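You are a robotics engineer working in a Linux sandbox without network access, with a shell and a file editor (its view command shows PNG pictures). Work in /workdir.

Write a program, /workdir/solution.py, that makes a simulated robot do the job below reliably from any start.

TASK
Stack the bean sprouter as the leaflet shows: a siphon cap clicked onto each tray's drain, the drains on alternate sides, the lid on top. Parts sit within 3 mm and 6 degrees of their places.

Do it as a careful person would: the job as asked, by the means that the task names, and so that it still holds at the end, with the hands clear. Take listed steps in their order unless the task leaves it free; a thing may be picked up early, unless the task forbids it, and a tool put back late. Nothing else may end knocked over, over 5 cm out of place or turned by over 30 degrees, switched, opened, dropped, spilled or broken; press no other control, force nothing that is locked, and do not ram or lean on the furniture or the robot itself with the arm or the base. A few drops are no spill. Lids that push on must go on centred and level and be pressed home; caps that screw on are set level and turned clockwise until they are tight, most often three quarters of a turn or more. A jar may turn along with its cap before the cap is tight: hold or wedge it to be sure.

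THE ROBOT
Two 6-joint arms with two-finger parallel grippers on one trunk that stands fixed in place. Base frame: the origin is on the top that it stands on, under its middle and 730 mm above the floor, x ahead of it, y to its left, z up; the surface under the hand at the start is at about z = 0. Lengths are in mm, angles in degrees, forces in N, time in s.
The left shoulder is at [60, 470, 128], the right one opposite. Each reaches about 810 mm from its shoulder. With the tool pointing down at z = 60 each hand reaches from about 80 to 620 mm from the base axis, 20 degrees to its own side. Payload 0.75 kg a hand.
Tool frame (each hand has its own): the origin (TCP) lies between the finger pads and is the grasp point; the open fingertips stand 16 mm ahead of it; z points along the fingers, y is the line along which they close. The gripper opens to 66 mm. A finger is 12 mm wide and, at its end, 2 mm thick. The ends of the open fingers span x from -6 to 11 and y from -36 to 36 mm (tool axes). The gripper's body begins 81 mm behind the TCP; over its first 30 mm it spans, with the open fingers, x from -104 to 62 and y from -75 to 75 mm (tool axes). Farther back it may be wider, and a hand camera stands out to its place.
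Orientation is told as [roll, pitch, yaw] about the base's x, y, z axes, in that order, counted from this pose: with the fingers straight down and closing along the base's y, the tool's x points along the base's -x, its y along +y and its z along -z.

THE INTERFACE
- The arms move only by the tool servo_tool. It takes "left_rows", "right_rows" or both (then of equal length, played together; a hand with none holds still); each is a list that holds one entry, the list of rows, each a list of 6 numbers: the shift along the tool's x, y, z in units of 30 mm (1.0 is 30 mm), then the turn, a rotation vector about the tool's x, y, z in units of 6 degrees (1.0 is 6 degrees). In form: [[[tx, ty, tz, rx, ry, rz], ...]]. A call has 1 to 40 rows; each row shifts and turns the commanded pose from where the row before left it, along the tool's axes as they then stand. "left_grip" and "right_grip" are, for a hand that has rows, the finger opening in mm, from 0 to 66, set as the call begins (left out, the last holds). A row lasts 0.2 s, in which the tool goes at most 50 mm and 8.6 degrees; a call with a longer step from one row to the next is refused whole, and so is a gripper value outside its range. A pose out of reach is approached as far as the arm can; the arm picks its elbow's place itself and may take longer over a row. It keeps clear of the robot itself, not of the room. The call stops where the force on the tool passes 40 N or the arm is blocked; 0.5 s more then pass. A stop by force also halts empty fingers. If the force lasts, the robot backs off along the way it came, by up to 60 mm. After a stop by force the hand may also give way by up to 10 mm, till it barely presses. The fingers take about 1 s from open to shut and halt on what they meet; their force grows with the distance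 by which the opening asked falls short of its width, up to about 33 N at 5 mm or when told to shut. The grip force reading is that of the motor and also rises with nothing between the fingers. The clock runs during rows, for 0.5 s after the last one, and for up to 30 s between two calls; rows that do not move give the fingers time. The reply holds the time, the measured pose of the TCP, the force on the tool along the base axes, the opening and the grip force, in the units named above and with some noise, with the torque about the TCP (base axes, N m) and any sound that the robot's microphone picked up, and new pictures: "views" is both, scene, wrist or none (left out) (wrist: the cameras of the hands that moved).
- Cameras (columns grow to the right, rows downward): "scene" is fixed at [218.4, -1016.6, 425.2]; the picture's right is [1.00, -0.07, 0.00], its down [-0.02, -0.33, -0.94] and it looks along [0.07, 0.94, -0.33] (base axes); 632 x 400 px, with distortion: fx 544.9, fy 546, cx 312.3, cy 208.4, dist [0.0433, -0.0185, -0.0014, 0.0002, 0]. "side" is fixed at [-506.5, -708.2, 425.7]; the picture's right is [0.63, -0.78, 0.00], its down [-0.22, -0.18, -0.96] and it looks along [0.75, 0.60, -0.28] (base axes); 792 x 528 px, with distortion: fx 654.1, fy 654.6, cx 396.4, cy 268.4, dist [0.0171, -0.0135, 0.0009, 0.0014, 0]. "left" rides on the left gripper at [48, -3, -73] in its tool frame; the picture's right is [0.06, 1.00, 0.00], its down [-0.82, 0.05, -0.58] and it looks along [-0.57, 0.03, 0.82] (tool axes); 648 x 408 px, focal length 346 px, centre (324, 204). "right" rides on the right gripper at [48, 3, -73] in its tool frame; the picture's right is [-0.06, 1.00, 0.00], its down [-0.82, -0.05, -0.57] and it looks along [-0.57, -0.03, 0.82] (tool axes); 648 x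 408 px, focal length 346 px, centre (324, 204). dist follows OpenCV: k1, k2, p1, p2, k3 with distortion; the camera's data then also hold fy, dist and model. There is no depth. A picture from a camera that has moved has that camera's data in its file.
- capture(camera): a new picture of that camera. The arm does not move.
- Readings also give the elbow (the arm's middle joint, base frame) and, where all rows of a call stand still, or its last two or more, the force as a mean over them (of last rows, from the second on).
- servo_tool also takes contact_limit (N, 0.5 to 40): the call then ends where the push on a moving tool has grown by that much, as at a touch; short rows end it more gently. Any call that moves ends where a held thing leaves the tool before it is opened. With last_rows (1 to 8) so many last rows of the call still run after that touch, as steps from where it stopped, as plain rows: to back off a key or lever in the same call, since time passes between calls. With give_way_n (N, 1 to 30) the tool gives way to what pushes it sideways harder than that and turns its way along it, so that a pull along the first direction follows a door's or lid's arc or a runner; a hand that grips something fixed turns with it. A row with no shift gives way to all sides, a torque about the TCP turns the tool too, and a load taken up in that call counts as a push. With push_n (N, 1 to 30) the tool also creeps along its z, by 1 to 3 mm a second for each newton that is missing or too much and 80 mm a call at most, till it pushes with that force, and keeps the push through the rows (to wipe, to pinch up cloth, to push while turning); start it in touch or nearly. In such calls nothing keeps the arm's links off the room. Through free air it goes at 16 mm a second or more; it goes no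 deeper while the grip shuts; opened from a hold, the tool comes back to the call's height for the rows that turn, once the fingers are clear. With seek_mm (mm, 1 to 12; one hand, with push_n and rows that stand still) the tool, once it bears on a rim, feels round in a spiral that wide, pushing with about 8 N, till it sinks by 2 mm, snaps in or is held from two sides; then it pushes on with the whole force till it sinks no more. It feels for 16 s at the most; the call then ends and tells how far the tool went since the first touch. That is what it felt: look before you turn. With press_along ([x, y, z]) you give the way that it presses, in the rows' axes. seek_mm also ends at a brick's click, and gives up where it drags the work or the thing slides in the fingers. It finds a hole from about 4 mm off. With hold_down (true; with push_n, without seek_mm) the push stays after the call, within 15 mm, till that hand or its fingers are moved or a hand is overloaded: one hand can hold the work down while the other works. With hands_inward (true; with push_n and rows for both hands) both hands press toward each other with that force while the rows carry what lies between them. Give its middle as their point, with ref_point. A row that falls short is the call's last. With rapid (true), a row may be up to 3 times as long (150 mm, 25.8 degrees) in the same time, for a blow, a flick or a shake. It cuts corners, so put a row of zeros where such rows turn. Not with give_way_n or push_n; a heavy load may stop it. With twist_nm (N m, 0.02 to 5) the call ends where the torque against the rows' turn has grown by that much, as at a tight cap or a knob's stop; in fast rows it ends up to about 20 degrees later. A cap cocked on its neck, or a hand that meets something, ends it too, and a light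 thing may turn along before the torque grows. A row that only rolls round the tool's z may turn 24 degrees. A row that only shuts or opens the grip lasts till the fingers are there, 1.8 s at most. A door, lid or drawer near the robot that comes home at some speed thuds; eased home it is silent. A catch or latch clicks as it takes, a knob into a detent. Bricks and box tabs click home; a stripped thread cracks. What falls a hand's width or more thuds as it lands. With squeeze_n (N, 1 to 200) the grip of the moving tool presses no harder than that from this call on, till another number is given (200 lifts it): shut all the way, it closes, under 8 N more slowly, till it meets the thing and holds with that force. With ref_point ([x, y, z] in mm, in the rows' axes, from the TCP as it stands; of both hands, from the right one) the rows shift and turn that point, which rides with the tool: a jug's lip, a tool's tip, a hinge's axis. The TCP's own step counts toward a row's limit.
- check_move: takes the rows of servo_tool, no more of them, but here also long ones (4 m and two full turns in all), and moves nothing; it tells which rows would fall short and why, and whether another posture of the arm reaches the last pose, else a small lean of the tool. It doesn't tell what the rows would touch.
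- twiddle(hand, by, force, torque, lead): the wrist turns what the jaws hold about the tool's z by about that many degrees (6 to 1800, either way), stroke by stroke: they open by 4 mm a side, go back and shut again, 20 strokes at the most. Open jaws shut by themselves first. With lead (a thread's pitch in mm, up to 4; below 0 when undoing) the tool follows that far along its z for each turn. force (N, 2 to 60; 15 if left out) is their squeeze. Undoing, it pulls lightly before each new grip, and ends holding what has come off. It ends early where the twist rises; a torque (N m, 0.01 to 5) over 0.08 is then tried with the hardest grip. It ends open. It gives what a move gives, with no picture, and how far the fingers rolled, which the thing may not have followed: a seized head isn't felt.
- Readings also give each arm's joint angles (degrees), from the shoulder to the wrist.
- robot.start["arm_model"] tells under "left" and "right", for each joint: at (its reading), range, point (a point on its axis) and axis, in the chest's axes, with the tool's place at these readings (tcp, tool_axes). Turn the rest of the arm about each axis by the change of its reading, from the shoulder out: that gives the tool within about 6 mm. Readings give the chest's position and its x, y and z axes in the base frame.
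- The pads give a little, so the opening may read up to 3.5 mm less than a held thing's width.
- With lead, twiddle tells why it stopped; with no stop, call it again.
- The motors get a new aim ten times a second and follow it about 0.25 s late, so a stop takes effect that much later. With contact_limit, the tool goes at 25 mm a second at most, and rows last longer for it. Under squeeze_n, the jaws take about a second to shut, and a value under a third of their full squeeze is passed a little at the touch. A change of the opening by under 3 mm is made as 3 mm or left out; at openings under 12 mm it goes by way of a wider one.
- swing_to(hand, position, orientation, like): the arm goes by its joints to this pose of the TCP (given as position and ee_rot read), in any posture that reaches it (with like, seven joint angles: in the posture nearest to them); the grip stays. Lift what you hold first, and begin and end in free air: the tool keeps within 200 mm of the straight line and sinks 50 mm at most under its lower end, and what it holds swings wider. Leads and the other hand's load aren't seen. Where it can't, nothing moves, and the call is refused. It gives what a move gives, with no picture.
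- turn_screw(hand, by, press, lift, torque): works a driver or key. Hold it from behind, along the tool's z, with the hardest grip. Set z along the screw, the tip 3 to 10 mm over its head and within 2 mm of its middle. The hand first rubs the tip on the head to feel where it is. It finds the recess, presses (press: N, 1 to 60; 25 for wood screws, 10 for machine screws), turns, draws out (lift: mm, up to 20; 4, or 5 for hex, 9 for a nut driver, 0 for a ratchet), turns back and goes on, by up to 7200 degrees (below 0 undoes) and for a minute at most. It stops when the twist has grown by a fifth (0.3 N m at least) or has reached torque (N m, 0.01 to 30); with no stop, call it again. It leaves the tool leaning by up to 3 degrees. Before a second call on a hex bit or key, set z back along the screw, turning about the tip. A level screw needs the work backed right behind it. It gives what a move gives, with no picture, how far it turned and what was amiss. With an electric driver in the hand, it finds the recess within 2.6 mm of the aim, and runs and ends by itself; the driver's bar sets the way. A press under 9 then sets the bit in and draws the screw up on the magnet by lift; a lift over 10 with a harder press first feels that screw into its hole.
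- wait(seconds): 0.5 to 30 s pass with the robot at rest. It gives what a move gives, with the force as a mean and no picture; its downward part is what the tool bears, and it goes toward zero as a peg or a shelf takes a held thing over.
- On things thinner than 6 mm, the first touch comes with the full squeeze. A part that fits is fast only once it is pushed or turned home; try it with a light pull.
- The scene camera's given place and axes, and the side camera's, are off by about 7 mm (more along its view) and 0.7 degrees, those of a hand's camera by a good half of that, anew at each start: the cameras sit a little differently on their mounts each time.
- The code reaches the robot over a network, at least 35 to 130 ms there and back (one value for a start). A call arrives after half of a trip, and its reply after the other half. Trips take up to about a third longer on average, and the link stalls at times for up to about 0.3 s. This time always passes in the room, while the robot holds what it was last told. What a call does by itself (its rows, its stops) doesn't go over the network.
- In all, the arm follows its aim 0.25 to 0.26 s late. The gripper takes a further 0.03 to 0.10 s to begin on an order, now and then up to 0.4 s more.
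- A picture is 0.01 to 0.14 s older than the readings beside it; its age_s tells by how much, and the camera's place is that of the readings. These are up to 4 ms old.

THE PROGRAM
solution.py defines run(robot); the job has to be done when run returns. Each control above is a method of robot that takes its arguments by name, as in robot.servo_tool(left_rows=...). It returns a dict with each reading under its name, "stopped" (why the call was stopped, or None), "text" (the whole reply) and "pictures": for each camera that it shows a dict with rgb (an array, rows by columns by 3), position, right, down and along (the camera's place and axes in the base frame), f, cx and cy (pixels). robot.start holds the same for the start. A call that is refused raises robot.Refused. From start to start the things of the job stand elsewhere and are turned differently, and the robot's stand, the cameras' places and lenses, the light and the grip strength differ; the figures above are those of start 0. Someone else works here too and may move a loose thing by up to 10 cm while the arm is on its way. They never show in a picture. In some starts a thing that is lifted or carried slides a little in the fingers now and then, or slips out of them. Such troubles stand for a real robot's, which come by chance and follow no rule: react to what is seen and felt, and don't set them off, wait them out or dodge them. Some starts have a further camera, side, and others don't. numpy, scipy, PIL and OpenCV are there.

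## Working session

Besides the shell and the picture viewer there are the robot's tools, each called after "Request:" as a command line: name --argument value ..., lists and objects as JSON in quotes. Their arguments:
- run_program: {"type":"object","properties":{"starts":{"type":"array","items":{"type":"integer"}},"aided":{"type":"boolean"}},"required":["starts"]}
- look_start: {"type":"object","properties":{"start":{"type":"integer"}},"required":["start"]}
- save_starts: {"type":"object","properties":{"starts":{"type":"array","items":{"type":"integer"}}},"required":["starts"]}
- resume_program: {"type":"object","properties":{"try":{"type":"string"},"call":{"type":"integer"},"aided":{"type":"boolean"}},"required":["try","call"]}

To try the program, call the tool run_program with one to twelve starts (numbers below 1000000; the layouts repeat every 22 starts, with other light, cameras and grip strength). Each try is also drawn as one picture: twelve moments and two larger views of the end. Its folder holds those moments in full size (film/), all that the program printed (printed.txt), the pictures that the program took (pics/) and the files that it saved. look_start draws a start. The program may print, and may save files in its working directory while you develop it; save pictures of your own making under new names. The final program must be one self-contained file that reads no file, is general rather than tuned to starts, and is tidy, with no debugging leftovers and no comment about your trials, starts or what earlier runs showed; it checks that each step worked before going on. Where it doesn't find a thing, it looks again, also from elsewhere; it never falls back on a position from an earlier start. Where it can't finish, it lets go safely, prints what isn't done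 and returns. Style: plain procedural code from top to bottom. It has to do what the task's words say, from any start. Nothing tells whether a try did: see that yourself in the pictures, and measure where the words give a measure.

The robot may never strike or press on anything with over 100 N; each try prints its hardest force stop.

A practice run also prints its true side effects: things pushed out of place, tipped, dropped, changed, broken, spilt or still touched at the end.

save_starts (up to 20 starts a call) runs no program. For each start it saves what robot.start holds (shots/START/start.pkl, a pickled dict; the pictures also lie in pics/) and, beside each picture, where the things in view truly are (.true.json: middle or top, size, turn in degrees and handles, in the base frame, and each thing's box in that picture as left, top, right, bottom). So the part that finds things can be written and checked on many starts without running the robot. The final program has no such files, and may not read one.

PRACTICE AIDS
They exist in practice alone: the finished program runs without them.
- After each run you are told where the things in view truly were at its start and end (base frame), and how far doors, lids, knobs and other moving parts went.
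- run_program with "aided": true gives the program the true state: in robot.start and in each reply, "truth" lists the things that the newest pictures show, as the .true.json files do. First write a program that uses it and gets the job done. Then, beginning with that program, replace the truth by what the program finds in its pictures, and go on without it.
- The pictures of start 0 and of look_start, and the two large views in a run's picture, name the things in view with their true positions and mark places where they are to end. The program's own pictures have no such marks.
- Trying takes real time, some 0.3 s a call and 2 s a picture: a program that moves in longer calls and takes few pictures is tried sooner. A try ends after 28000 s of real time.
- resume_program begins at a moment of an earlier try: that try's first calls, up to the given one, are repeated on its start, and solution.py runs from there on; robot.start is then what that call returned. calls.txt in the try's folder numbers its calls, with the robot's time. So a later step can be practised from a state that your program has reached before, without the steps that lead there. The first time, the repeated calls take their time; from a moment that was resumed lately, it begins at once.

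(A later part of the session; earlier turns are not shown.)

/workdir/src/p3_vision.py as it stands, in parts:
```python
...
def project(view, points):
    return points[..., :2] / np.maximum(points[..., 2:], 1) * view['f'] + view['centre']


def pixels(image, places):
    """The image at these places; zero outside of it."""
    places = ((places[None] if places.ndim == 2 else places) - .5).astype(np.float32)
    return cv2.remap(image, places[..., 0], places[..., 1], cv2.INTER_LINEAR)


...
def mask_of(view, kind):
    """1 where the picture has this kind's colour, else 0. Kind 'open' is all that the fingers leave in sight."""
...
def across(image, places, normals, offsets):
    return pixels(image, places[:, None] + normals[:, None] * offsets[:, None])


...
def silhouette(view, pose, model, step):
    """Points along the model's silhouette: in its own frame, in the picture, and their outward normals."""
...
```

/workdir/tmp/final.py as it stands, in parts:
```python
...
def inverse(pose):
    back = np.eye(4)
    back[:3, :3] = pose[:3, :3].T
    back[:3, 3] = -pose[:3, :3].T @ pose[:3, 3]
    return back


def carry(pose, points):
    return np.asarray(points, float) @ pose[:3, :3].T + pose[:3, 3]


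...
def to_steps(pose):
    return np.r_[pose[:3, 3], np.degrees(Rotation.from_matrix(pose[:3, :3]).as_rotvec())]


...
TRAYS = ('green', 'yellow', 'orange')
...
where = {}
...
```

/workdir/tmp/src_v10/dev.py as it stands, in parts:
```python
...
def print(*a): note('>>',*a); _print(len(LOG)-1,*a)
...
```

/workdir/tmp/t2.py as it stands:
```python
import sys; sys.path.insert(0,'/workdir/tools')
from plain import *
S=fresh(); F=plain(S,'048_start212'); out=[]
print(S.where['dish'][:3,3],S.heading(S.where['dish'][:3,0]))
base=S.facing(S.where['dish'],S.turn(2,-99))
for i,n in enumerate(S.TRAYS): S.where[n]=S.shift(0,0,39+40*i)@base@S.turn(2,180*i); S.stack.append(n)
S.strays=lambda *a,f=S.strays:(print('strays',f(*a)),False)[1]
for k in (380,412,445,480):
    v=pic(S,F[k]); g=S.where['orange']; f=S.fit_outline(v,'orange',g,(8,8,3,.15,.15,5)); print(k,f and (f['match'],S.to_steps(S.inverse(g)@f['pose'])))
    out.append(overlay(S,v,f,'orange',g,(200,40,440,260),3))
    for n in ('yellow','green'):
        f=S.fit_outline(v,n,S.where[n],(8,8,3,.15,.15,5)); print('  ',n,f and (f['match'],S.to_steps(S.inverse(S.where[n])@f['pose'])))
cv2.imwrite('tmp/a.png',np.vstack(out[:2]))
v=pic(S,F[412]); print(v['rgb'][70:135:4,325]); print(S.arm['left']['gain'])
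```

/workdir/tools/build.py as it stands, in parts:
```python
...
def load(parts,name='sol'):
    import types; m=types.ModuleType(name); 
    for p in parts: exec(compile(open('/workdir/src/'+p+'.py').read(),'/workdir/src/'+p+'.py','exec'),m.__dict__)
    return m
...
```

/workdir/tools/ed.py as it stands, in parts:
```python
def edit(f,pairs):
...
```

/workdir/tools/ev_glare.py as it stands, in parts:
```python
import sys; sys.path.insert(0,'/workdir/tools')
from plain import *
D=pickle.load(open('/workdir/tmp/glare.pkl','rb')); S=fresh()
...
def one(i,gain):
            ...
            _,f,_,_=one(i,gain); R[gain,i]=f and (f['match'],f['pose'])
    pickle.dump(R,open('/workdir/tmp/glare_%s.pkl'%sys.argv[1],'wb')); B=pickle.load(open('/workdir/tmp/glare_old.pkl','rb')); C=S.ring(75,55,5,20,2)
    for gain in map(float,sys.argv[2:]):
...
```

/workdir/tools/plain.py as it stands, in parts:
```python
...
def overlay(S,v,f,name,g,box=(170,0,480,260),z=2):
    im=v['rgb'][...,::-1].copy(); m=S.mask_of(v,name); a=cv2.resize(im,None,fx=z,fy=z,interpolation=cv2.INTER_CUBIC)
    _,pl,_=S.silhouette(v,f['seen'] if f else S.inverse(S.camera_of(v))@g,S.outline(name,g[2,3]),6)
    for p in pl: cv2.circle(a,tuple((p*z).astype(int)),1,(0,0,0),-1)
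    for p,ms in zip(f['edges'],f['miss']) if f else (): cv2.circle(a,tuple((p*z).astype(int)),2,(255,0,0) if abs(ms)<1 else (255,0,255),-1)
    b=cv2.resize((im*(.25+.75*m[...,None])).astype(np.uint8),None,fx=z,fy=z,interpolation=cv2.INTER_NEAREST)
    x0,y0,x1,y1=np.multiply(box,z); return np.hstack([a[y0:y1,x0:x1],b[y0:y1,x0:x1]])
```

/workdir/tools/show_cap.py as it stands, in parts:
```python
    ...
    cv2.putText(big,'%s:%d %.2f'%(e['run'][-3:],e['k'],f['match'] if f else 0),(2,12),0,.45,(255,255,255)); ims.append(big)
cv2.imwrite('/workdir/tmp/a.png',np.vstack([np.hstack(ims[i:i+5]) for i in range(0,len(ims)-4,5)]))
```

```bash
cd /workdir; export OMP_NUM_THREADS=1; cat > tools/show_glare.py <<'E'
import sys; sys.path.insert(0,'/workdir/tools')
from ev_glare import *
B=pickle.load(open('/workdir/tmp/glare_old.pkl','rb')); out=[]
for a in sys.argv[1:]:
    gain,i=a.split(':'); i=int(i); v,f,name,g=one(i,float(gain)); o=overlay(S,v,f,name,g,(100,0,550,290),1)
    cv2.putText(o,a,(3,14),0,.5,(0,0,255),2); out.append(o)
    print(a,D[i][:4],f and '%.2f'%f['match'],f and S.to_steps(S.inverse(B[1,i][1])@f['pose']))
out+=[out[0]*0]*(len(out)%2)
cv2.imwrite('/workdir/tmp/a.png',np.vstack([np.hstack(out[i:i+2]) for i in range(0,len(out),2)]))
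E
python3 tools/show_glare.py 2:63 2:79 2:11 2:75 2:3 2:89 2:15 2:14
```

```text
2:63 ('042_start149', 379, 'ref', 'lid') 0.75 [-0.4   2.16 -3.3  -0.1   0.   -0.14]
2:79 ('042_start150', 429, 'ref', 'lid') 0.74 [ 1.13  3.66 -5.53 -0.03  0.05  0.03]
2:11 ('042_start146', 249, 'part', 'orange') 0.60 [ 0.83  2.7  -1.97  0.19  0.25  0.58]
2:75 ('042_start150', 316, 'part', 'orange') 0.69 [ 0.17  3.4  -3.21  0.78 -0.16 -0.06]
2:3 ('042_start146', 116, 'tray', 'green') 0.65 [-6.48 -0.88 -1.84 -0.03  0.08 -0.02]
2:89 ('042_start151', 269, 'tray', 'yellow') 0.41 [-2.11 -3.23 -5.42 -0.27  0.22 -0.09]
2:15 ('042_start146', 352, 'ref', 'lid') 0.31 [ 0.26 -2.36 -0.62 -0.16  0.11  0.26]
2:14 ('042_start146', 329, 'tray', 'orange') 0.34 [-7.75 -0.25 -1.33 -0.02 -0.08 -0.31]
```

View /workdir/tmp/a.png

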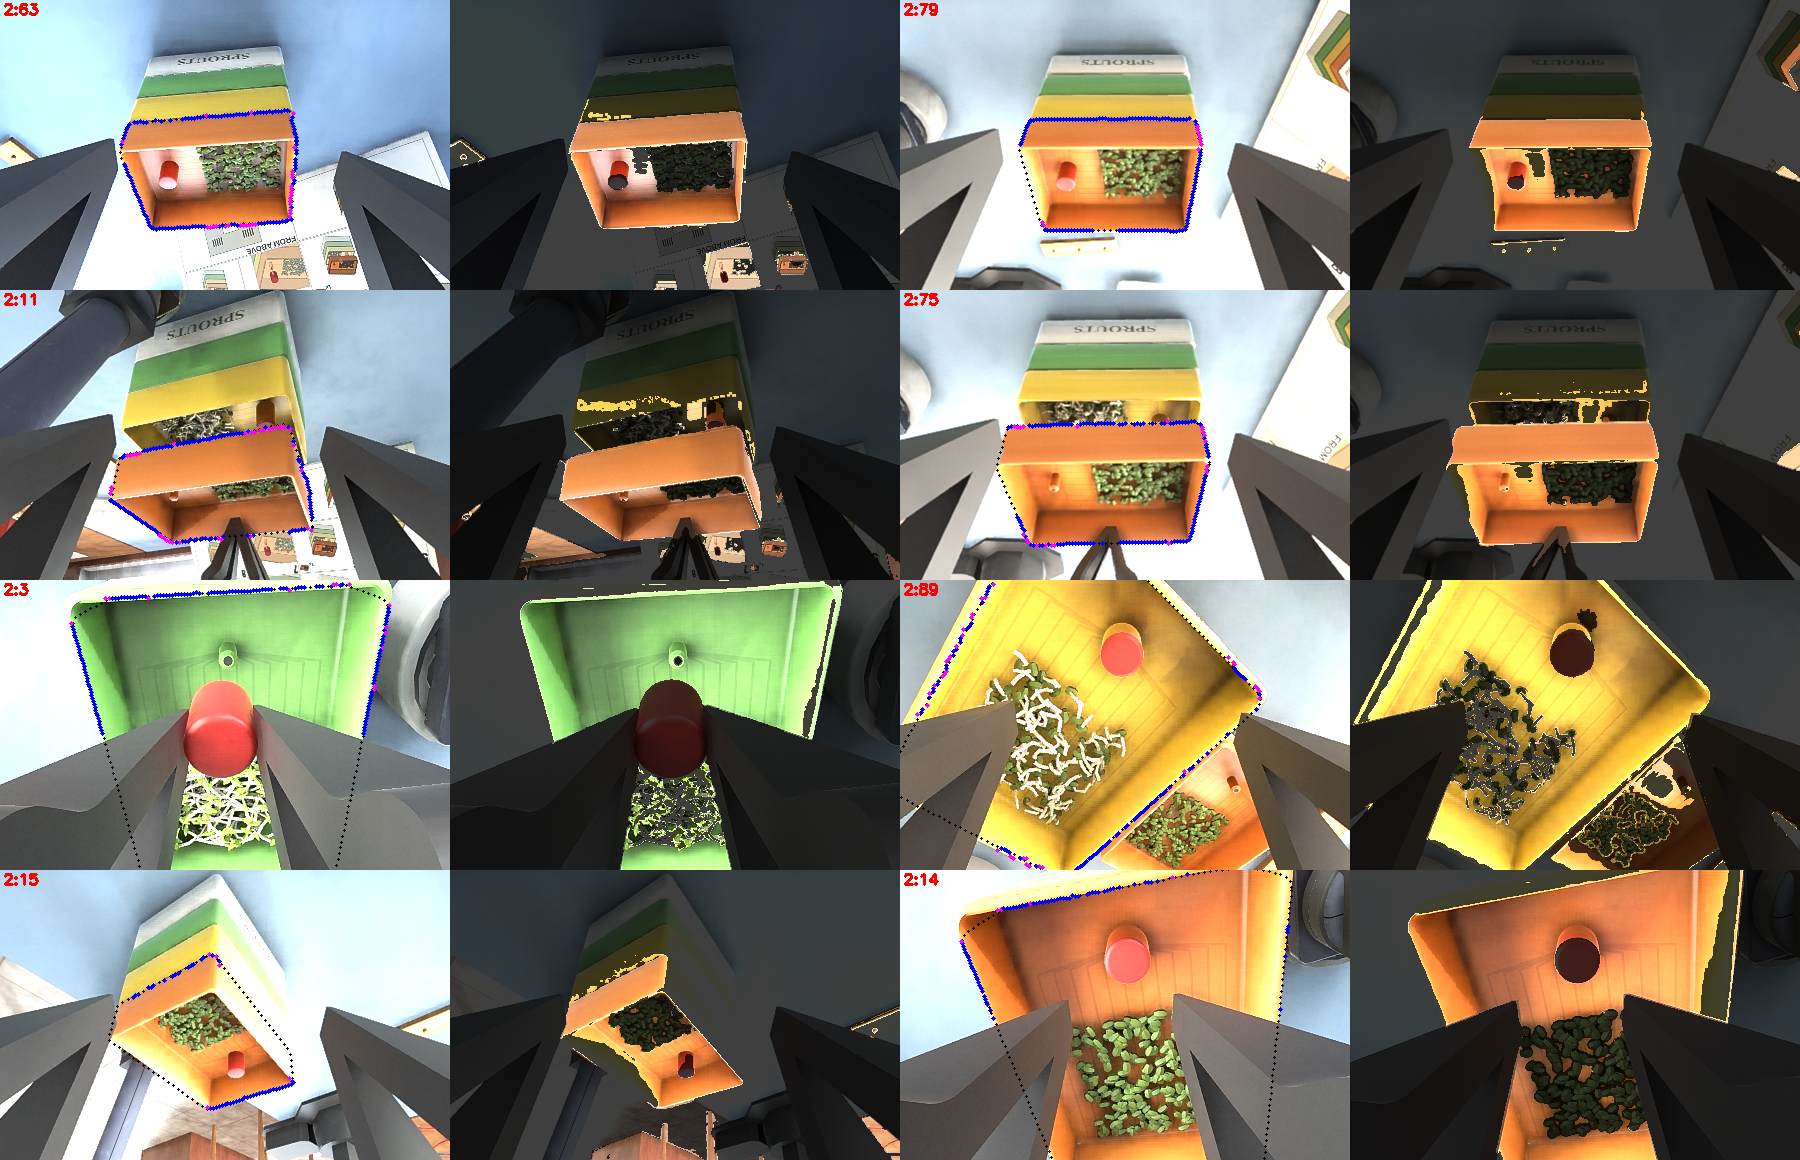

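```bash
cd /workdir; export OMP_NUM_THREADS=1; rm -rf tmp/src_v11; cp -r src tmp/src_v11; cat > tmp/e.py <<'E'
import sys; sys.path.insert(0,'/workdir/tools')
from ed import edit
edit('p3_vision',[("""        elif kind == 'white':
""","""        elif kind == 'glare':
            mask = np.minimum(red, green) > np.maximum(blue + 12, 236)
        elif kind == 'white':
"""),
("""def band_share(""",'''def mask_edges(mask, places, normals, reach):
    """The places along the normals at which the mask ends, and whether it does."""
    offsets = np.arange(-reach - 4, reach + 5.)
    sums = np.cumsum(across(mask, places, normals, offsets), 1)
    drop = 2 * sums[:, 4:-4] - sums[:, :-8] - sums[:, 8:]
    k = (drop - np.abs(offsets[4:-4]) / reach).argmax(1)
    return places + normals * (offsets[4:-4][k, None] + .5), drop[np.arange(len(k)), k] > 2.8


def mind_glare(view, name, pose, points, edges, normals, found, reach):
    """Where glare burns out a tray's wall or rim, puts the rim's inner edge in the place of the silhouette."""
    inner = np.clip(points, [-72.5, -52.5, 46], [72.5, 52.5, 46])
    glare, places = mask_of(view, 'glare'), project(view, carry(pose, inner))
    ends, swap = mask_edges(1 - glare, places, normals, reach)
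    before, after = across(view['rgb'].mean(2).astype(np.float32), ends, normals, np.array([-3., 1.])).T
    swap &= (after - before > 25) & (np.abs(points[:, 2] - 25) > 18) & (name in TRAYS)
    return np.where(swap[:, None], inner, points), np.where(swap[:, None], ends, edges), found | swap


def band_share('''),
(("        offsets = np.arange(-reach - 4, reach + 5.)\n        sums","        if good.sum() < 12:"),"""        edges, good = mask_edges(mask, places, normals, reach)
        points, edges, good = mind_glare(view, name, pose, points, edges, normals, good, reach)
        good &= pixels(free, edges)[0] > .9
"""),
("""        good = (strength > 16) & (inside > .5) & (outside < .5) & (pixels(free, edges)[0] > .9)
""","""        good = (strength > 16) & (inside > .5) & (outside < .5)
        points, edges, good = mind_glare(view, name, pose, points, edges, normals, good, reach)
        good &= pixels(free, edges)[0] > .9
""")])
E
python3 tmp/e.py; sed -n '/^def fit_outline/,/^VENTS/p' src/p3_vision.py | sed -n 8,20p;  python3 tools/ev_glare.py new 1 2 3.5; python3 tmp/t2.py | grep '^[34]'
```

```text
    if carry(pose, model)[:, 2].min() < 5:
        return None
    for reach in reaches:
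        points, places, normals = silhouette(view, pose, model, 2 * step)
        edges, good = mask_edges(mask, places, normals, reach)
        points, edges, good = mind_glare(view, name, pose, points, edges, normals, good, reach)
        good &= pixels(free, edges)[0] > .9
        if good.sum() < 12:
            return None
        pose, _, _ = fit_edges(view, pose, points[good], edges[good], normals[good], prior, spread, reach / 2.5)
    for reach in (3, 2, 2):
        points, places, normals = silhouette(view, pose, model, step)
        offset, strength = edge_offsets(view, name, places, normals, points[:, 2], reach)
1.0 ref 87 fail 0 err 50/90/98/max [0.  0.2 4.8 6.7] [15, 31, 291] []
1.0 part 125 fail 0 err 50/90/98/max [0.  2.4 4.8 6.8] [6, 23, 70, 199, 298] []
1.0 tray 126 fail 0 err 50/90/98/max [0.  0.6 2.6 3.2] [] []
2.0 ref 87 fail 3 err 50/90/98/max [0.8 3.8 5.4 7. ] [63, 79, 85, 160, 205, 275] [15, 95, 291]
2.0 part 125 fail 0 err 50/90/98/max [ 2.6  5.7  8.8 14.1] [6, 11, 12, 38, 39, 70, 75, 76] []
2.0 tray 126 fail 2 err 50/90/98/max [1.1 2.2 5.7 6.9] [89, 237, 242, 273, 290] [93, 143]
3.5 ref 87 fail 8 err 50/90/98/max [3.  6.8 7.9 9.5] [26, 37, 42, 47, 63, 69, 74, 79] [0, 15, 31, 80, 85, 144, 228, 297]
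3.5 part 125 fail 3 err 50/90/98/max [ 4.2  7.9 12.8 18. ] [1, 6, 7, 11, 12, 18, 23, 27] [206, 303, 304]
3.5 tray 126 fail 15 err 50/90/98/max [ 2.1  7.1  9.4 11.2] [3, 13, 19, 20, 24, 25, 67, 72] [4, 14, 45, 78, 84, 89, 93, 133]
380 (np.float64(0.577922077922078), array([ 2.46,  4.95, -1.24, -0.03,  0.01,  0.14]))
412 (np.float64(0.3548387096774194), array([ 3.5 ,  3.38, -2.36,  0.02,  0.02, -0.39]))
445 (np.float64(0.6298701298701299), array([ 2.56,  4.79, -1.39, -0.04,  0.02,  0.  ]))
480 (np.float64(0.40384615384615385), array([ 3.66,  3.22, -2.2 ,  0.  ,  0.01, -0.46]))
```

```bash
cd /workdir && ls && diff -r src tmp/src_v11 | head -100; wc -l src/*.py solution.py; cmp solution.py tmp/final_048.py && echo same
```

```text
pics
runs
shots
solution.py
src
start0
tmp
tools
diff -r src/p3_vision.py tmp/src_v11/p3_vision.py
83,84d82
<         elif kind == 'glare':
<             mask = np.minimum(red, green) > np.maximum(blue + 12, 236)
222,240d219
< def mask_edges(mask, places, normals, reach):
<     """The places along the normals at which the mask ends, and whether it does."""
<     offsets = np.arange(-reach - 4, reach + 5.)
<     sums = np.cumsum(across(mask, places, normals, offsets), 1)
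<     drop = 2 * sums[:, 4:-4] - sums[:, :-8] - sums[:, 8:]
<     k = (drop - np.abs(offsets[4:-4]) / reach).argmax(1)
<     return places + normals * (offsets[4:-4][k, None] + .5), drop[np.arange(len(k)), k] > 2.8
< 
< 
< def mind_glare(view, name, pose, points, edges, normals, found, reach):
<     """Where glare burns out a tray's wall or rim, puts the rim's inner edge in the place of the silhouette."""
<     inner = np.clip(points, [-72.5, -52.5, 46], [72.5, 52.5, 46])
<     glare, places = mask_of(view, 'glare'), project(view, carry(pose, inner))
<     ends, swap = mask_edges(1 - glare, places, normals, reach)
<     before, after = across(view['rgb'].mean(2).astype(np.float32), ends, normals, np.array([-3., 1.])).T
<     swap &= (after - before > 25) & (np.abs(points[:, 2] - 25) > 18) & (name in TRAYS)
<     return np.where(swap[:, None], inner, points), np.where(swap[:, None], ends, edges), found | swap
< 
< 
265,267c244,249
<         edges, good = mask_edges(mask, places, normals, reach)
<         points, edges, good = mind_glare(view, name, pose, points, edges, normals, good, reach)
<         good &= pixels(free, edges)[0] > .9
---
>         offsets = np.arange(-reach - 4, reach + 5.)
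>         sums = np.cumsum(across(mask, places, normals, offsets), 1)
>         drop = 2 * sums[:, 4:-4] - sums[:, :-8] - sums[:, 8:]
>         k = (drop - np.abs(offsets[4:-4]) / reach).argmax(1)
>         edges = places + normals * (offsets[4:-4][k, None] + .5)
>         good = (drop[np.arange(len(k)), k] > 2.8) & (pixels(free, edges)[0] > .9)
276,278c258
<         good = (strength > 16) & (inside > .5) & (outside < .5)
<         points, edges, good = mind_glare(view, name, pose, points, edges, normals, good, reach)
<         good &= pixels(free, edges)[0] > .9
---
>         good = (strength > 16) & (inside > .5) & (outside < .5) & (pixels(free, edges)[0] > .9)
    44 src/dev.py
   283 src/p1_arm.py
   202 src/p2_plan.py
   404 src/p3_vision.py
   150 src/p4_survey.py
   103 src/p4b_caps.py
   256 src/p5_move.py
   709 src/p6_steps.py
    30 src/x_cap.py
     6 src/x_lid.py
    65 src/x_nest.py
    15 src/x_press.py
    19 src/x_probe.py
     9 src/x_relid.py
    30 src/x_slip.py
    18 src/x_straight.py
    36 src/x_survey.py
    25 src/x_sysid.py
     6 src/x_tilt.py
  2054 solution.py
  4464 total
same
```

```bash
cd /workdir && cat src/p3_vision.py
```

```text
# ---------------------------------------------------------------- pictures

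TABLE_COLOUR = np.array([104., 127., 153.])
LUMA = np.array([.299, .587, .114], np.float32)
HUES = {'green': (75, 150, .25), 'yellow': (38, 68, .3), 'orange': (8, 31, .27), 'rack': (20, 45, .2),
        'cap': (-22, 8, .35)}


def view_of(hand, reply):
    """A hand camera's picture with the arm's posture at that moment."""
    picture = reply['pictures'][hand]
    camera = from_axes(picture['right'], picture['down'], picture['along'], picture['position'])
    return {'hand': hand, 'rgb': picture['rgb'], 'f': picture['f'], 'centre': np.array([picture['cx'], picture['cy']]),
            'q': solve(hand, camera @ inverse(MOUNT[hand])), 'width': opening(hand), 'masks': {}}


def tool_of(view):
    return forward(view['hand'], view['q'] + bend(view['hand'], view['q']))


def camera_of(view):
    return tool_of(view) @ arm[view['hand']]['mount']


def project(view, points):
    return points[..., :2] / np.maximum(points[..., 2:], 1) * view['f'] + view['centre']


def pixels(image, places):
    """The image at these places; zero outside of it."""
    places = ((places[None] if places.ndim == 2 else places) - .5).astype(np.float32)
    return cv2.remap(image, places[..., 0], places[..., 1], cv2.INTER_LINEAR)


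def balance(views):
    """Channel gains that give the table, the commonest bluish colour above the fingertips, its usual tint."""
    colours = np.vstack([view['rgb'][:110:2, ::4].reshape(-1, 3) for view in views]).astype(np.float32)
    colours = colours[(colours.min(1) > 45) & (colours.max(1) < 245)]
    tint = np.log(colours[:, [0, 2]] / colours[:, 1:2])
    tint = tint[tint[:, 1] > tint[:, 0]]
    counts, reds, blues = np.histogram2d(*tint.T, bins=60, range=[[-.6, .3], [-.3, .6]])
    i, j = np.unravel_index(cv2.GaussianBlur(counts, (0, 0), 1.5).argmax(), counts.shape)
    red, blue = np.exp(np.median(tint[np.hypot(*(tint - [reds[i], blues[j]]).T) < .07], 0))
    return (TABLE_COLOUR / TABLE_COLOUR[1] / [red, 1, blue]).astype(np.float32)


def image_of(view):
    """The picture without the camera's colour cast."""
    gain = arm[view['hand']]['gain']
    return cv2.LUT(view['rgb'], np.minimum(np.arange(256, dtype=np.float32)[:, None, None] * gain, 255 * gain.min()))


def hide(view, mask, points):
    """Clears the mask where points that are given in the tool frame block the view."""
    seen = carry(inverse(arm[view['hand']]['mount']), points)
    if (seen[:, 2] > 8).any():
        hull = cv2.convexHull(project(view, seen[seen[:, 2] > 8]).astype(np.int32))
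        cv2.fillConvexPoly(mask, hull, 0)
        cv2.polylines(mask, [hull], True, 0, 9)
    return mask


def mask_of(view, kind):
    """1 where the picture has this kind's colour, else 0. Kind 'open' is all that the fingers leave in sight."""
    kind = 'white' if kind in ('dish', 'lid') else kind.rstrip('012')
    if kind in view['masks']:
        return view['masks'][kind].astype(np.float32)
    if kind == 'open':
        mask = np.zeros(view['rgb'].shape[:2], np.uint8)
        mask[3:-3, 3:-3] = 1
        for finger in np.split(hand_points(view['width'])[:-len(BODY_POINTS)], 2):
            hide(view, mask, finger)
    else:
        smooth = cv2.GaussianBlur(image_of(view), (0, 0), .8)
        hue, saturation, value = cv2.split(cv2.cvtColor(smooth / 255, cv2.COLOR_RGB2HSV))
        blueness = np.log((smooth[..., 2] + 3) / (smooth[..., 0] + 3))
        red, green, blue = cv2.split(cv2.GaussianBlur(view['rgb'].astype(np.float32), (0, 0), .8))
        bleached = (np.minimum(green, blue) > 249) * (green - red)
        if kind == 'table':
            mask = (blueness > .22) & (hue > 180) & (hue < 240) & (view['rgb'].min(2) < 225) | (bleached > 30)
        elif kind == 'glare':
            mask = np.minimum(red, green) > np.maximum(blue + 12, 236)
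        elif kind == 'white':
            mask = ((blueness < .2) & (saturation < .3) & (value > .3) | (view['rgb'].min(2) > 240)) & (bleached < 20)
        else:
            low, high, least = HUES[kind]
            if kind in TRAYS:
                glare = cv2.dilate(view['rgb'][..., int(kind == 'green')], np.ones((3, 3))) > 245
                high, least = high + 20 * glare * (kind != 'yellow'), least - .17 * glare
            elif kind == 'cap':
                least = least - .17 * (hue > 330) * (hue < 357) * (value > .35)
            mask = ((hue - low) % 360 < high - low) & (saturation > least) & (value > .1)
            if kind in TRAYS:
                pale_rim = (hue > low) & (hue < HUES[kind][1] + 6) & (np.abs(saturation - .325) < .175) & (value > .7)
                mask |= pale_rim & (cv2.dilate(mask.astype(np.uint8), np.ones((13, 13))) > 0)
    view['masks'][kind] = mask
    return mask.astype(np.float32)


def peak(strength, offsets):
    """Place and height of each row's highest inner maximum."""
    k = strength[:, 1:-1].argmax(1) + 1
    before, at, after = (strength[np.arange(len(k)), k + d] for d in (-1, 0, 1))
    fraction = np.clip(.5 * (before - after) / np.minimum(before - 2 * at + after, -1e-6), -1, 1)
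    return offsets[k] + fraction * (offsets[1] - offsets[0]), at * (at >= before) * (at >= after)


def fall(profile):
    return profile[:, :-4] + profile[:, 1:-3] - profile[:, 3:-1] - profile[:, 4:]


def across(image, places, normals, offsets):
    return pixels(image, places[:, None] + normals[:, None] * offsets[:, None])


def fit_edges(view, pose, points, edges, normals, prior, spread, scale):
    """Pose in the camera's frame that lays model points on edges. Gives it, the misses and its information."""
    for _ in range(4):
        seen = carry(pose, points)
        miss = ((project(view, seen) - edges) * normals).sum(1)
        slope = np.column_stack([normals, -(normals * seen[:, :2]).sum(1) / seen[:, 2]]) * view['f'] / seen[:, 2:]
        slope = slope @ pose[:3, :3]
        slope = np.column_stack([slope, np.radians(np.cross(points, slope))])
        weight = 1 / (1 + (miss / scale) ** 2) ** 2 / scale ** 2
        information = slope.T @ (slope * weight[:, None])
        pull = slope.T @ (weight * miss) + to_steps(inverse(prior) @ pose) / spread ** 2
        pose = pose @ from_steps(-np.linalg.solve(information + np.diag(1 / spread ** 2), pull))
    return pose, miss, information


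def find_mount(views):
    """The camera's place on the gripper, from the edges of the open fingers."""
    view, points, tangents = views[0], [], []
    corners = np.array([(8.32, 0, 15.93), (-1.43, 0, 15.93), (-21.83, 5.68, -40),
                        (15.68, 17.39, -20), (8.32, 2.14, 15.93)])
    for side in (-1, 1):
        placed = (corners + [0, np.mean([v['width'] for v in views]) / 2, 0]) * [1, side, 1]
        for a, b, count in ((0, 1, 10), (1, 2, 24), (3, 4, 20)):
            points.append(placed[a] + np.linspace(.12, .88, count)[:, None] * (placed[b] - placed[a]))
            tangents.append(np.tile(side * (placed[b] - placed[a]), (count, 1)))
    points, tangents = np.vstack(points), np.vstack(tangents)
    grey = cv2.GaussianBlur(np.mean([np.sqrt(v['rgb'].mean(2)) for v in views], 0).astype(np.float32), (0, 0), .7)
    pose = prior = inverse(MOUNT[view['hand']])
    for reach in (45, 30, 15, 8, 4, 2, 2):
        places = project(view, carry(pose, points))
        along = unit(project(view, carry(pose, points + .01 * tangents)) - places)
        normals, offsets = along[:, ::-1] * [-1, 1], np.arange(-reach - 2, reach + 2.1, .5)
        profile = across(grey, places, normals, offsets)
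        offset, strength = peak(-fall(profile) * (profile[:, :-4] > 1.5), offsets[2:-2])
        edges = places + normals * offset[:, None]
        good = (strength > 1.2) & (edges > 5).all(1) & (edges < 2 * view['centre'] - 5).all(1)
        pose, _, _ = fit_edges(view, pose, points[good], edges[good], normals[good], prior,
                               np.array([5, 5, 5, .4, .4, .4]), reach / 4)
    return inverse(pose)


# ---------------------------------------------------------------- outlines of things

def ring(half_x, half_y, radius, z, count=4):
    """Points round a level rectangle with rounded corners."""
    angles = np.radians(np.linspace(0, 90, count) + 90 * np.arange(4)[:, None])
    corners = np.array([(1, 1), (-1, 1), (-1, -1), (1, -1)]) * [half_x - radius, half_y - radius]
    flat = (corners[:, None] + radius * np.stack([np.cos(angles), np.sin(angles)], -1)).reshape(-1, 2)
    return np.column_stack([flat, np.full(len(flat), z)])


def outline(name, z):
    """Points whose hull is a thing's shape. At height z its foot may be sunk in a tray below."""
    if name.startswith('cap'):
        return np.vstack([ring(r, r, r, at, 7) for r, at in ((8.4, -11.5), (9, -10.9), (9, 10.5), (8, 11.5))])
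    top, corner = (TOP[name], 1) if name == 'lid' else (TOP[name] - .7, 5)
    foot = 3 if name == 'dish' else FOOT
    sunk = np.clip(TOP[BELOW[name]] + where[BELOW[name]][2, 3] - z, 0, FOOT) if name in BELOW and z > 25 else 0
    return np.vstack([ring(74.6, 54.6, corner - .6, top), ring(75.2, 55.2, corner, top - .6),
                      ring(75.2, 55.2, corner, foot + .6), ring(74.6, 54.6, corner - .6, foot),
                      ring(71, 51, .5, sunk, 2)])


def silhouette(view, pose, model, step):
    """Points along the model's silhouette: in its own frame, in the picture, and their outward normals."""
    seen = carry(pose, model)
    flat = project(view, seen)
    a = cv2.convexHull(flat.astype(np.float32), returnPoints=False)[:, 0]
    b = np.roll(a, -1)
    run = flat[b] - flat[a]
    length = np.r_[0, np.cumsum(np.linalg.norm(run, axis=1))]
    at = np.arange(0, length[-1], max(step, length[-1] / 600))
    k = np.searchsorted(length, at, side='right') - 1
    share = (at - length[k]) / (length[k + 1] - length[k])
    share = share * seen[a[k], 2] / (share * seen[a[k], 2] + (1 - share) * seen[b[k], 2])
    points = model[a[k]] + share[:, None] * (model[b[k]] - model[a[k]])
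    places, normals = project(view, carry(pose, points)), unit(run[k])[:, ::-1] * [1, -1]
    return points, places, normals * np.sign(((places - flat.mean(0)) * normals).sum(1))[:, None]


def edge_offsets(view, name, places, normals, heights, reach):
    """Where the edge lies along each normal. Colour finds it; brightness, which is sharper, places it.

    A tray's rim ends where its gleam ends, and its wall where the dark seam below it begins.
    """
    offsets = np.arange(-reach - 4, reach + 4.1, .5)
    profile = across(image_of(view), places, normals, offsets)
    darkening, offsets = fall(330 * (profile / 255) ** 2.2 @ LUMA), offsets[2:-2]
    offset, strength = peak(np.abs(darkening[:, 4:-4]), offsets[4:-4])
    if name in ('dish', 'lid'):
        return offset, strength
    tint = profile[:, 2:-2] - (profile[:, 2:-2] @ LUMA)[..., None]
    tint = (tint * unit(tint[:, :3].mean(1) - tint[:, -3:].mean(1))[:, None]).sum(2)
    rough, contrast = peak(2 * fall(tint)[:, 2:-2], offsets[4:-4])
    rim, seam = heights > 42, (heights < 7) & (name in ('yellow', 'orange'))
    sharp = (strength > 30) & (np.abs(offset - rough) < 1.2) & ~rim
    expected = rough + np.where(rim, .9, -.7)
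    dark, fading = peak(np.maximum(darkening, 0) * (np.abs(offsets - expected[:, None]) < 2.7), offsets)
    fading = fading * (rim | seam) * (np.abs(dark - expected) < 2.1)
    offset = np.where(sharp, offset, rough + .3)
    return (offset + (dark - offset) * fading ** 2 / (fading ** 2 + 18 ** 2),
            np.max([contrast, sharp * strength, fading], 0))


def mask_edges(mask, places, normals, reach):
    """The places along the normals at which the mask ends, and whether it does."""
    offsets = np.arange(-reach - 4, reach + 5.)
    sums = np.cumsum(across(mask, places, normals, offsets), 1)
    drop = 2 * sums[:, 4:-4] - sums[:, :-8] - sums[:, 8:]
    k = (drop - np.abs(offsets[4:-4]) / reach).argmax(1)
    return places + normals * (offsets[4:-4][k, None] + .5), drop[np.arange(len(k)), k] > 2.8


def mind_glare(view, name, pose, points, edges, normals, found, reach):
    """Where glare burns out a tray's wall or rim, puts the rim's inner edge in the place of the silhouette."""
    inner = np.clip(points, [-72.5, -52.5, 46], [72.5, 52.5, 46])
    glare, places = mask_of(view, 'glare'), project(view, carry(pose, inner))
    ends, swap = mask_edges(1 - glare, places, normals, reach)
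    before, after = across(view['rgb'].mean(2).astype(np.float32), ends, normals, np.array([-3., 1.])).T
    swap &= (after - before > 25) & (np.abs(points[:, 2] - 25) > 18) & (name in TRAYS)
    return np.where(swap[:, None], inner, points), np.where(swap[:, None], ends, edges), found | swap


def band_share(view, kind, region, free):
    """The share of this colour in a band just within the region's border."""
    band = (np.abs(cv2.distanceTransform(region, cv2.DIST_L2, 3) - 14) < 10) * free
    return (band * mask_of(view, kind)).sum() / (band.sum() + 1)


def strays(view, name, places, z, free):
    """Whether a silhouette has bare table within it or, if the table is its background, the thing's colour round it."""
    inside = cv2.fillConvexPoly(np.zeros(view['rgb'].shape[:2], np.uint8), cv2.convexHull(places.astype(np.int32)), 1)
    weight = (z < 20 and name not in stack[:-1]) * (1 if name in TRAYS else .3)
    return band_share(view, 'table', inside, free) + weight * band_share(view, name, 1 - inside, free) > .07


def fit_outline(view, name, guess, spread, reaches=(24, 12, 6)):
    """Fits a thing's silhouette, first to its colour's mask and then to the picture's edges."""
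    model, mask, free = outline(name, guess[2, 3]), mask_of(view, name), mask_of(view, 'open')
    if name in ('yellow', 'orange') and 'rack' in where:
        hide(view, free, carry(inverse(tool_of(view)) @ where['rack'], ring(73, 23, 1, 5, 2)))
    pose = prior = inverse(camera_of(view)) @ guess
    spread, step = np.array(spread, float), 1.5 if name.startswith('cap') else 3
    if carry(pose, model)[:, 2].min() < 5:
        return None
    for reach in reaches:
        points, places, normals = silhouette(view, pose, model, 2 * step)
        edges, good = mask_edges(mask, places, normals, reach)
        points, edges, good = mind_glare(view, name, pose, points, edges, normals, good, reach)
        good &= pixels(free, edges)[0] > .9
        if good.sum() < 12:
            return None
        pose, _, _ = fit_edges(view, pose, points[good], edges[good], normals[good], prior, spread, reach / 2.5)
    for reach in (3, 2, 2):
        points, places, normals = silhouette(view, pose, model, step)
        offset, strength = edge_offsets(view, name, places, normals, points[:, 2], reach)
        edges = places + normals * offset[:, None]
        inside, outside = across(mask, edges, normals, np.array([-3., 3.])).T
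        good = (strength > 16) & (inside > .5) & (outside < .5)
        points, edges, good = mind_glare(view, name, pose, points, edges, normals, good, reach)
        good &= pixels(free, edges)[0] > .9
        if good.sum() < 20:
            return None
        pose, miss, information = fit_edges(view, pose, points[good], edges[good], normals[good], prior, spread,
                                            reach / 2)
    hits, in_sight = (np.abs(miss) < 1).sum(), (pixels(free, places)[0] > .9).sum()
    if name in TOP and hits < .85 * in_sight and strays(view, name, places, guess[2, 3], free):
        return None
    return {'view': view, 'name': name, 'seen': pose, 'pose': camera_of(view) @ pose, 'information': information,
            'match': hits / max(in_sight, 1), 'whole': hits / len(points),
            'edges': edges[good], 'normals': normals[good], 'points': points[good], 'miss': miss}


VENTS = np.array([(x + 6.3 * k, y, TOP['lid']) for x in (-44.8, 44.8) for y in (-24.1, 24.1) for k in range(-2, 3)])


def scan(view, pose, image, middles, half_x, half_y):
    """A grid of level steps, and what the image has at these steps from each of a thing's points."""
    steps = np.stack(np.meshgrid(np.arange(-half_x, half_x + .1, .5), np.arange(-half_y, half_y + .1, .5), [0.]), -1)
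    steps = steps.reshape(-1, 3)
    return steps, pixels(image, project(view, carry(pose, middles[:, None] + steps)))


def fit_vents(view, guess, spread, tilt, reach):
    """Fits the lid by its dark vents and by as much of its rim as shows, beginning at this tilt from the guess."""
    grey, prior = view['rgb'].mean(2).astype(np.float32), inverse(camera_of(view)) @ guess
    dark = 1 - (grey + 1) / (cv2.morphologyEx(grey, cv2.MORPH_CLOSE, np.ones((9, 9))) + 1)
    pose, model, spread = prior @ turn(1, tilt), outline('lid', guess[2, 3]), np.array(spread, float)
    for blur, far in ((4, 24), (1, 8 - reach)):
        steps, seen = scan(view, pose, cv2.GaussianBlur(dark * grey, (0, 0), blur), VENTS, far, far)
        pose = pose @ shift(*steps[np.sqrt(np.abs(seen)).sum(0).argmax()])
    for near, scale in ((reach, 4), (reach, 2), (2, .7), (2, .5), (2, .5)):
        steps, seen = scan(view, pose, cv2.GaussianBlur(dark, (0, 0), 1), VENTS, near, 2 * scale)
        middles = VENTS + np.repeat(steps[seen.reshape(4, 5, -1).sum(1).argmax(1)], 5, 0)
        steps, seen = scan(view, pose, grey, middles, 3.5, 13.5)
        least, usual = np.percentile(seen[:, (np.abs(steps) > [2.7, 12.7, 1]).any(1)], [5, 50], axis=1)
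        _, seen = scan(view, pose, dark, middles, 3.5, 13.5)
        weight = np.maximum(seen / np.clip(np.percentile(seen.max(1), 40), .17, .5) - .16, 0)
        good = (least > .7 * usual) & (usual > .5 * usual.max()) & (weight.mean(1) > .04)
        if good.sum() < 8:
            return None
        middles = middles[good] + weight[good] @ steps / weight[good].sum(1)[:, None]
        vents = (np.repeat(VENTS[good], 2, 0), np.repeat(project(view, carry(pose, middles)), 2, 0),
                 np.tile(np.eye(2), (good.sum(), 1)))
        points, places, normals = silhouette(view, pose, model, 10)
        offset, strength = edge_offsets(view, 'lid', places, normals, points[:, 2], 3)
        clear = (strength > 30) & (points[:, 2] > 8) & (pixels(mask_of(view, 'open'), places)[0] > .9) & (scale < 1)
        rim = points[clear], (places + normals * offset[:, None])[clear], normals[clear]
        pose, miss, information = fit_edges(view, pose, *map(np.vstack, zip(vents, rim)), prior, spread, scale)
    match = np.sum(1 / (1 + miss ** 2)) / (2 * len(VENTS) + np.sum(points[:, 2] > 8))
    return {'view': view, 'name': 'lid', 'seen': pose, 'pose': camera_of(view) @ pose, 'information': information,
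            'match': match, 'whole': match, 'edges': np.vstack([vents[1], rim[1]]), 'miss': miss}


def fit_lid(view, guess, spread):
    """The best of several fits of the lid's vents, as a row of them also fits one slot off."""
    fits = [fit_vents(view, guess, spread, tilt, reach) for tilt in (0, -4, 4) for reach in (3, 8)]
    return max(filter(None, fits), key=lambda fit: fit['match'], default=None)


def fit_box(view, name, guess, spread, reaches=(24, 12, 6)):
    """Fits a tray, the dish or the lid by its outline, or by its vents a lid whose outline does not show."""
    fit = fit_outline(view, name, guess, spread, reaches)
    return fit_lid(view, guess, spread) if name == 'lid' and not (fit and fit['match'] > .5) else fit


def round_drain(view, pose, height, half_x, half_y):
    """A fine grid of steps from a tray's drain, and the colours that the view shows there at this height above it."""
    steps = np.stack(np.meshgrid(np.arange(-half_x, half_x, .25), np.arange(-half_y, half_y, .25), [0.]), -1)[:, :, 0]
    seen = carry(inverse(camera_of(view)) @ pose, DRAIN + height * UP + steps)
    return steps, pixels(image_of(view), project(view, seen))


def cap_offset(view, pose):
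    """How far the round top of a cap lies from a tray's drain; None if none shows near it."""
    steps, patch = round_drain(view, pose, 8, 30, 30)
    hue, saturation, _ = cv2.split(cv2.cvtColor(cv2.GaussianBlur(patch, (0, 0), 1) / 255, cv2.COLOR_RGB2HSV))
    redness = np.clip(1 - wrap(hue) / 18, 0, 1) * (np.abs(wrap(hue)) < 45) * (saturation > .12)
    radius = np.hypot(*np.mgrid[-12:12.1:.25, -12:12.1:.25])
    disc, around = radius < 8.7, (radius > 8.7) & (radius < 12)
    score = cv2.filter2D(redness, -1, disc / disc.sum() - around / around.sum())
    return steps.reshape(-1, 3)[score.argmax()] if score.max() > .45 else None


def hole_offset(view, pose):
    """How far the grey hole of a tray's drain lies from where this pose has it; None if it does not show."""
    steps, patch = round_drain(view, pose, -1, 24, 12)
    colour = cv2.GaussianBlur(np.ptp(patch, axis=2), (0, 0), 1)
    radius = np.hypot(*np.mgrid[-4:4.1:.25, -4:4.1:.25])
    around = cv2.erode(colour, (np.abs(radius - 3.6) < .3).astype(np.uint8), borderValue=0)
    within = cv2.blur(colour, (9, 9))
    score = (around - within) / (around + within + 10)
    near = np.linalg.norm(steps - steps.reshape(-1, 3)[score.argmax()], axis=2) < 3.4
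    weight = near * np.maximum(np.median(colour[near]) / 2 + np.percentile(colour[near], 80) / 4 - colour, 0)
    return np.average(steps.reshape(-1, 3), 0, weight.ravel() + 1e-9) if score.max() > .3 else None


# ---------------------------------------------------------------- the table from above

CELL = 4.
GRID = np.stack(np.meshgrid(np.arange(-40, 700, CELL), np.arange(-640, 600, CELL), [0.]), -1)[:, :, 0]


def from_above(view, kind, heights):
    """Map of the table: 1 where the view shows this colour at all of the heights, -1 where it does not, else 0."""
    back, ground = inverse(camera_of(view)), []
    signed = (2 * mask_of(view, kind) - 1) * mask_of(view, 'open')
    for z in heights:
        seen = carry(back, GRID + z * UP)
        ground.append(pixels(signed, project(view, seen)) * (seen[..., 2] > 20) * (seen[..., 2] < 560))
    return np.min(ground, 0)


def best_box(evidence, half_x, half_y, border=16):
    """Pose of the rectangle that best fills the evidence and has none of it round about."""
    reach = int((np.hypot(half_x, half_y) + border) / CELL) + 1
    x, y = CELL * np.mgrid[-reach:reach + 1, -reach:reach + 1][::-1]
    best, place = -9, None
    for yaw in range(0, 180, 6):
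        c, s = np.cos(np.radians(yaw)), np.sin(np.radians(yaw))
        beyond = np.maximum(np.abs(c * x + s * y) - half_x, np.abs(c * y - s * x) - half_y)
        inner, rim, outer = beyond < 0, (beyond < 0) & (beyond > -border), (beyond > 0) & (beyond < border)
        kernel = (inner / inner.sum() + rim / rim.sum() - outer / outer.sum()) / 3
        _, score, _, (column, row) = cv2.minMaxLoc(cv2.filter2D(evidence, -1, kernel, borderType=cv2.BORDER_CONSTANT))
        if score > best:
            best, place = score, shift(*GRID[row, column]) @ turn(2, yaw)
    return place
```

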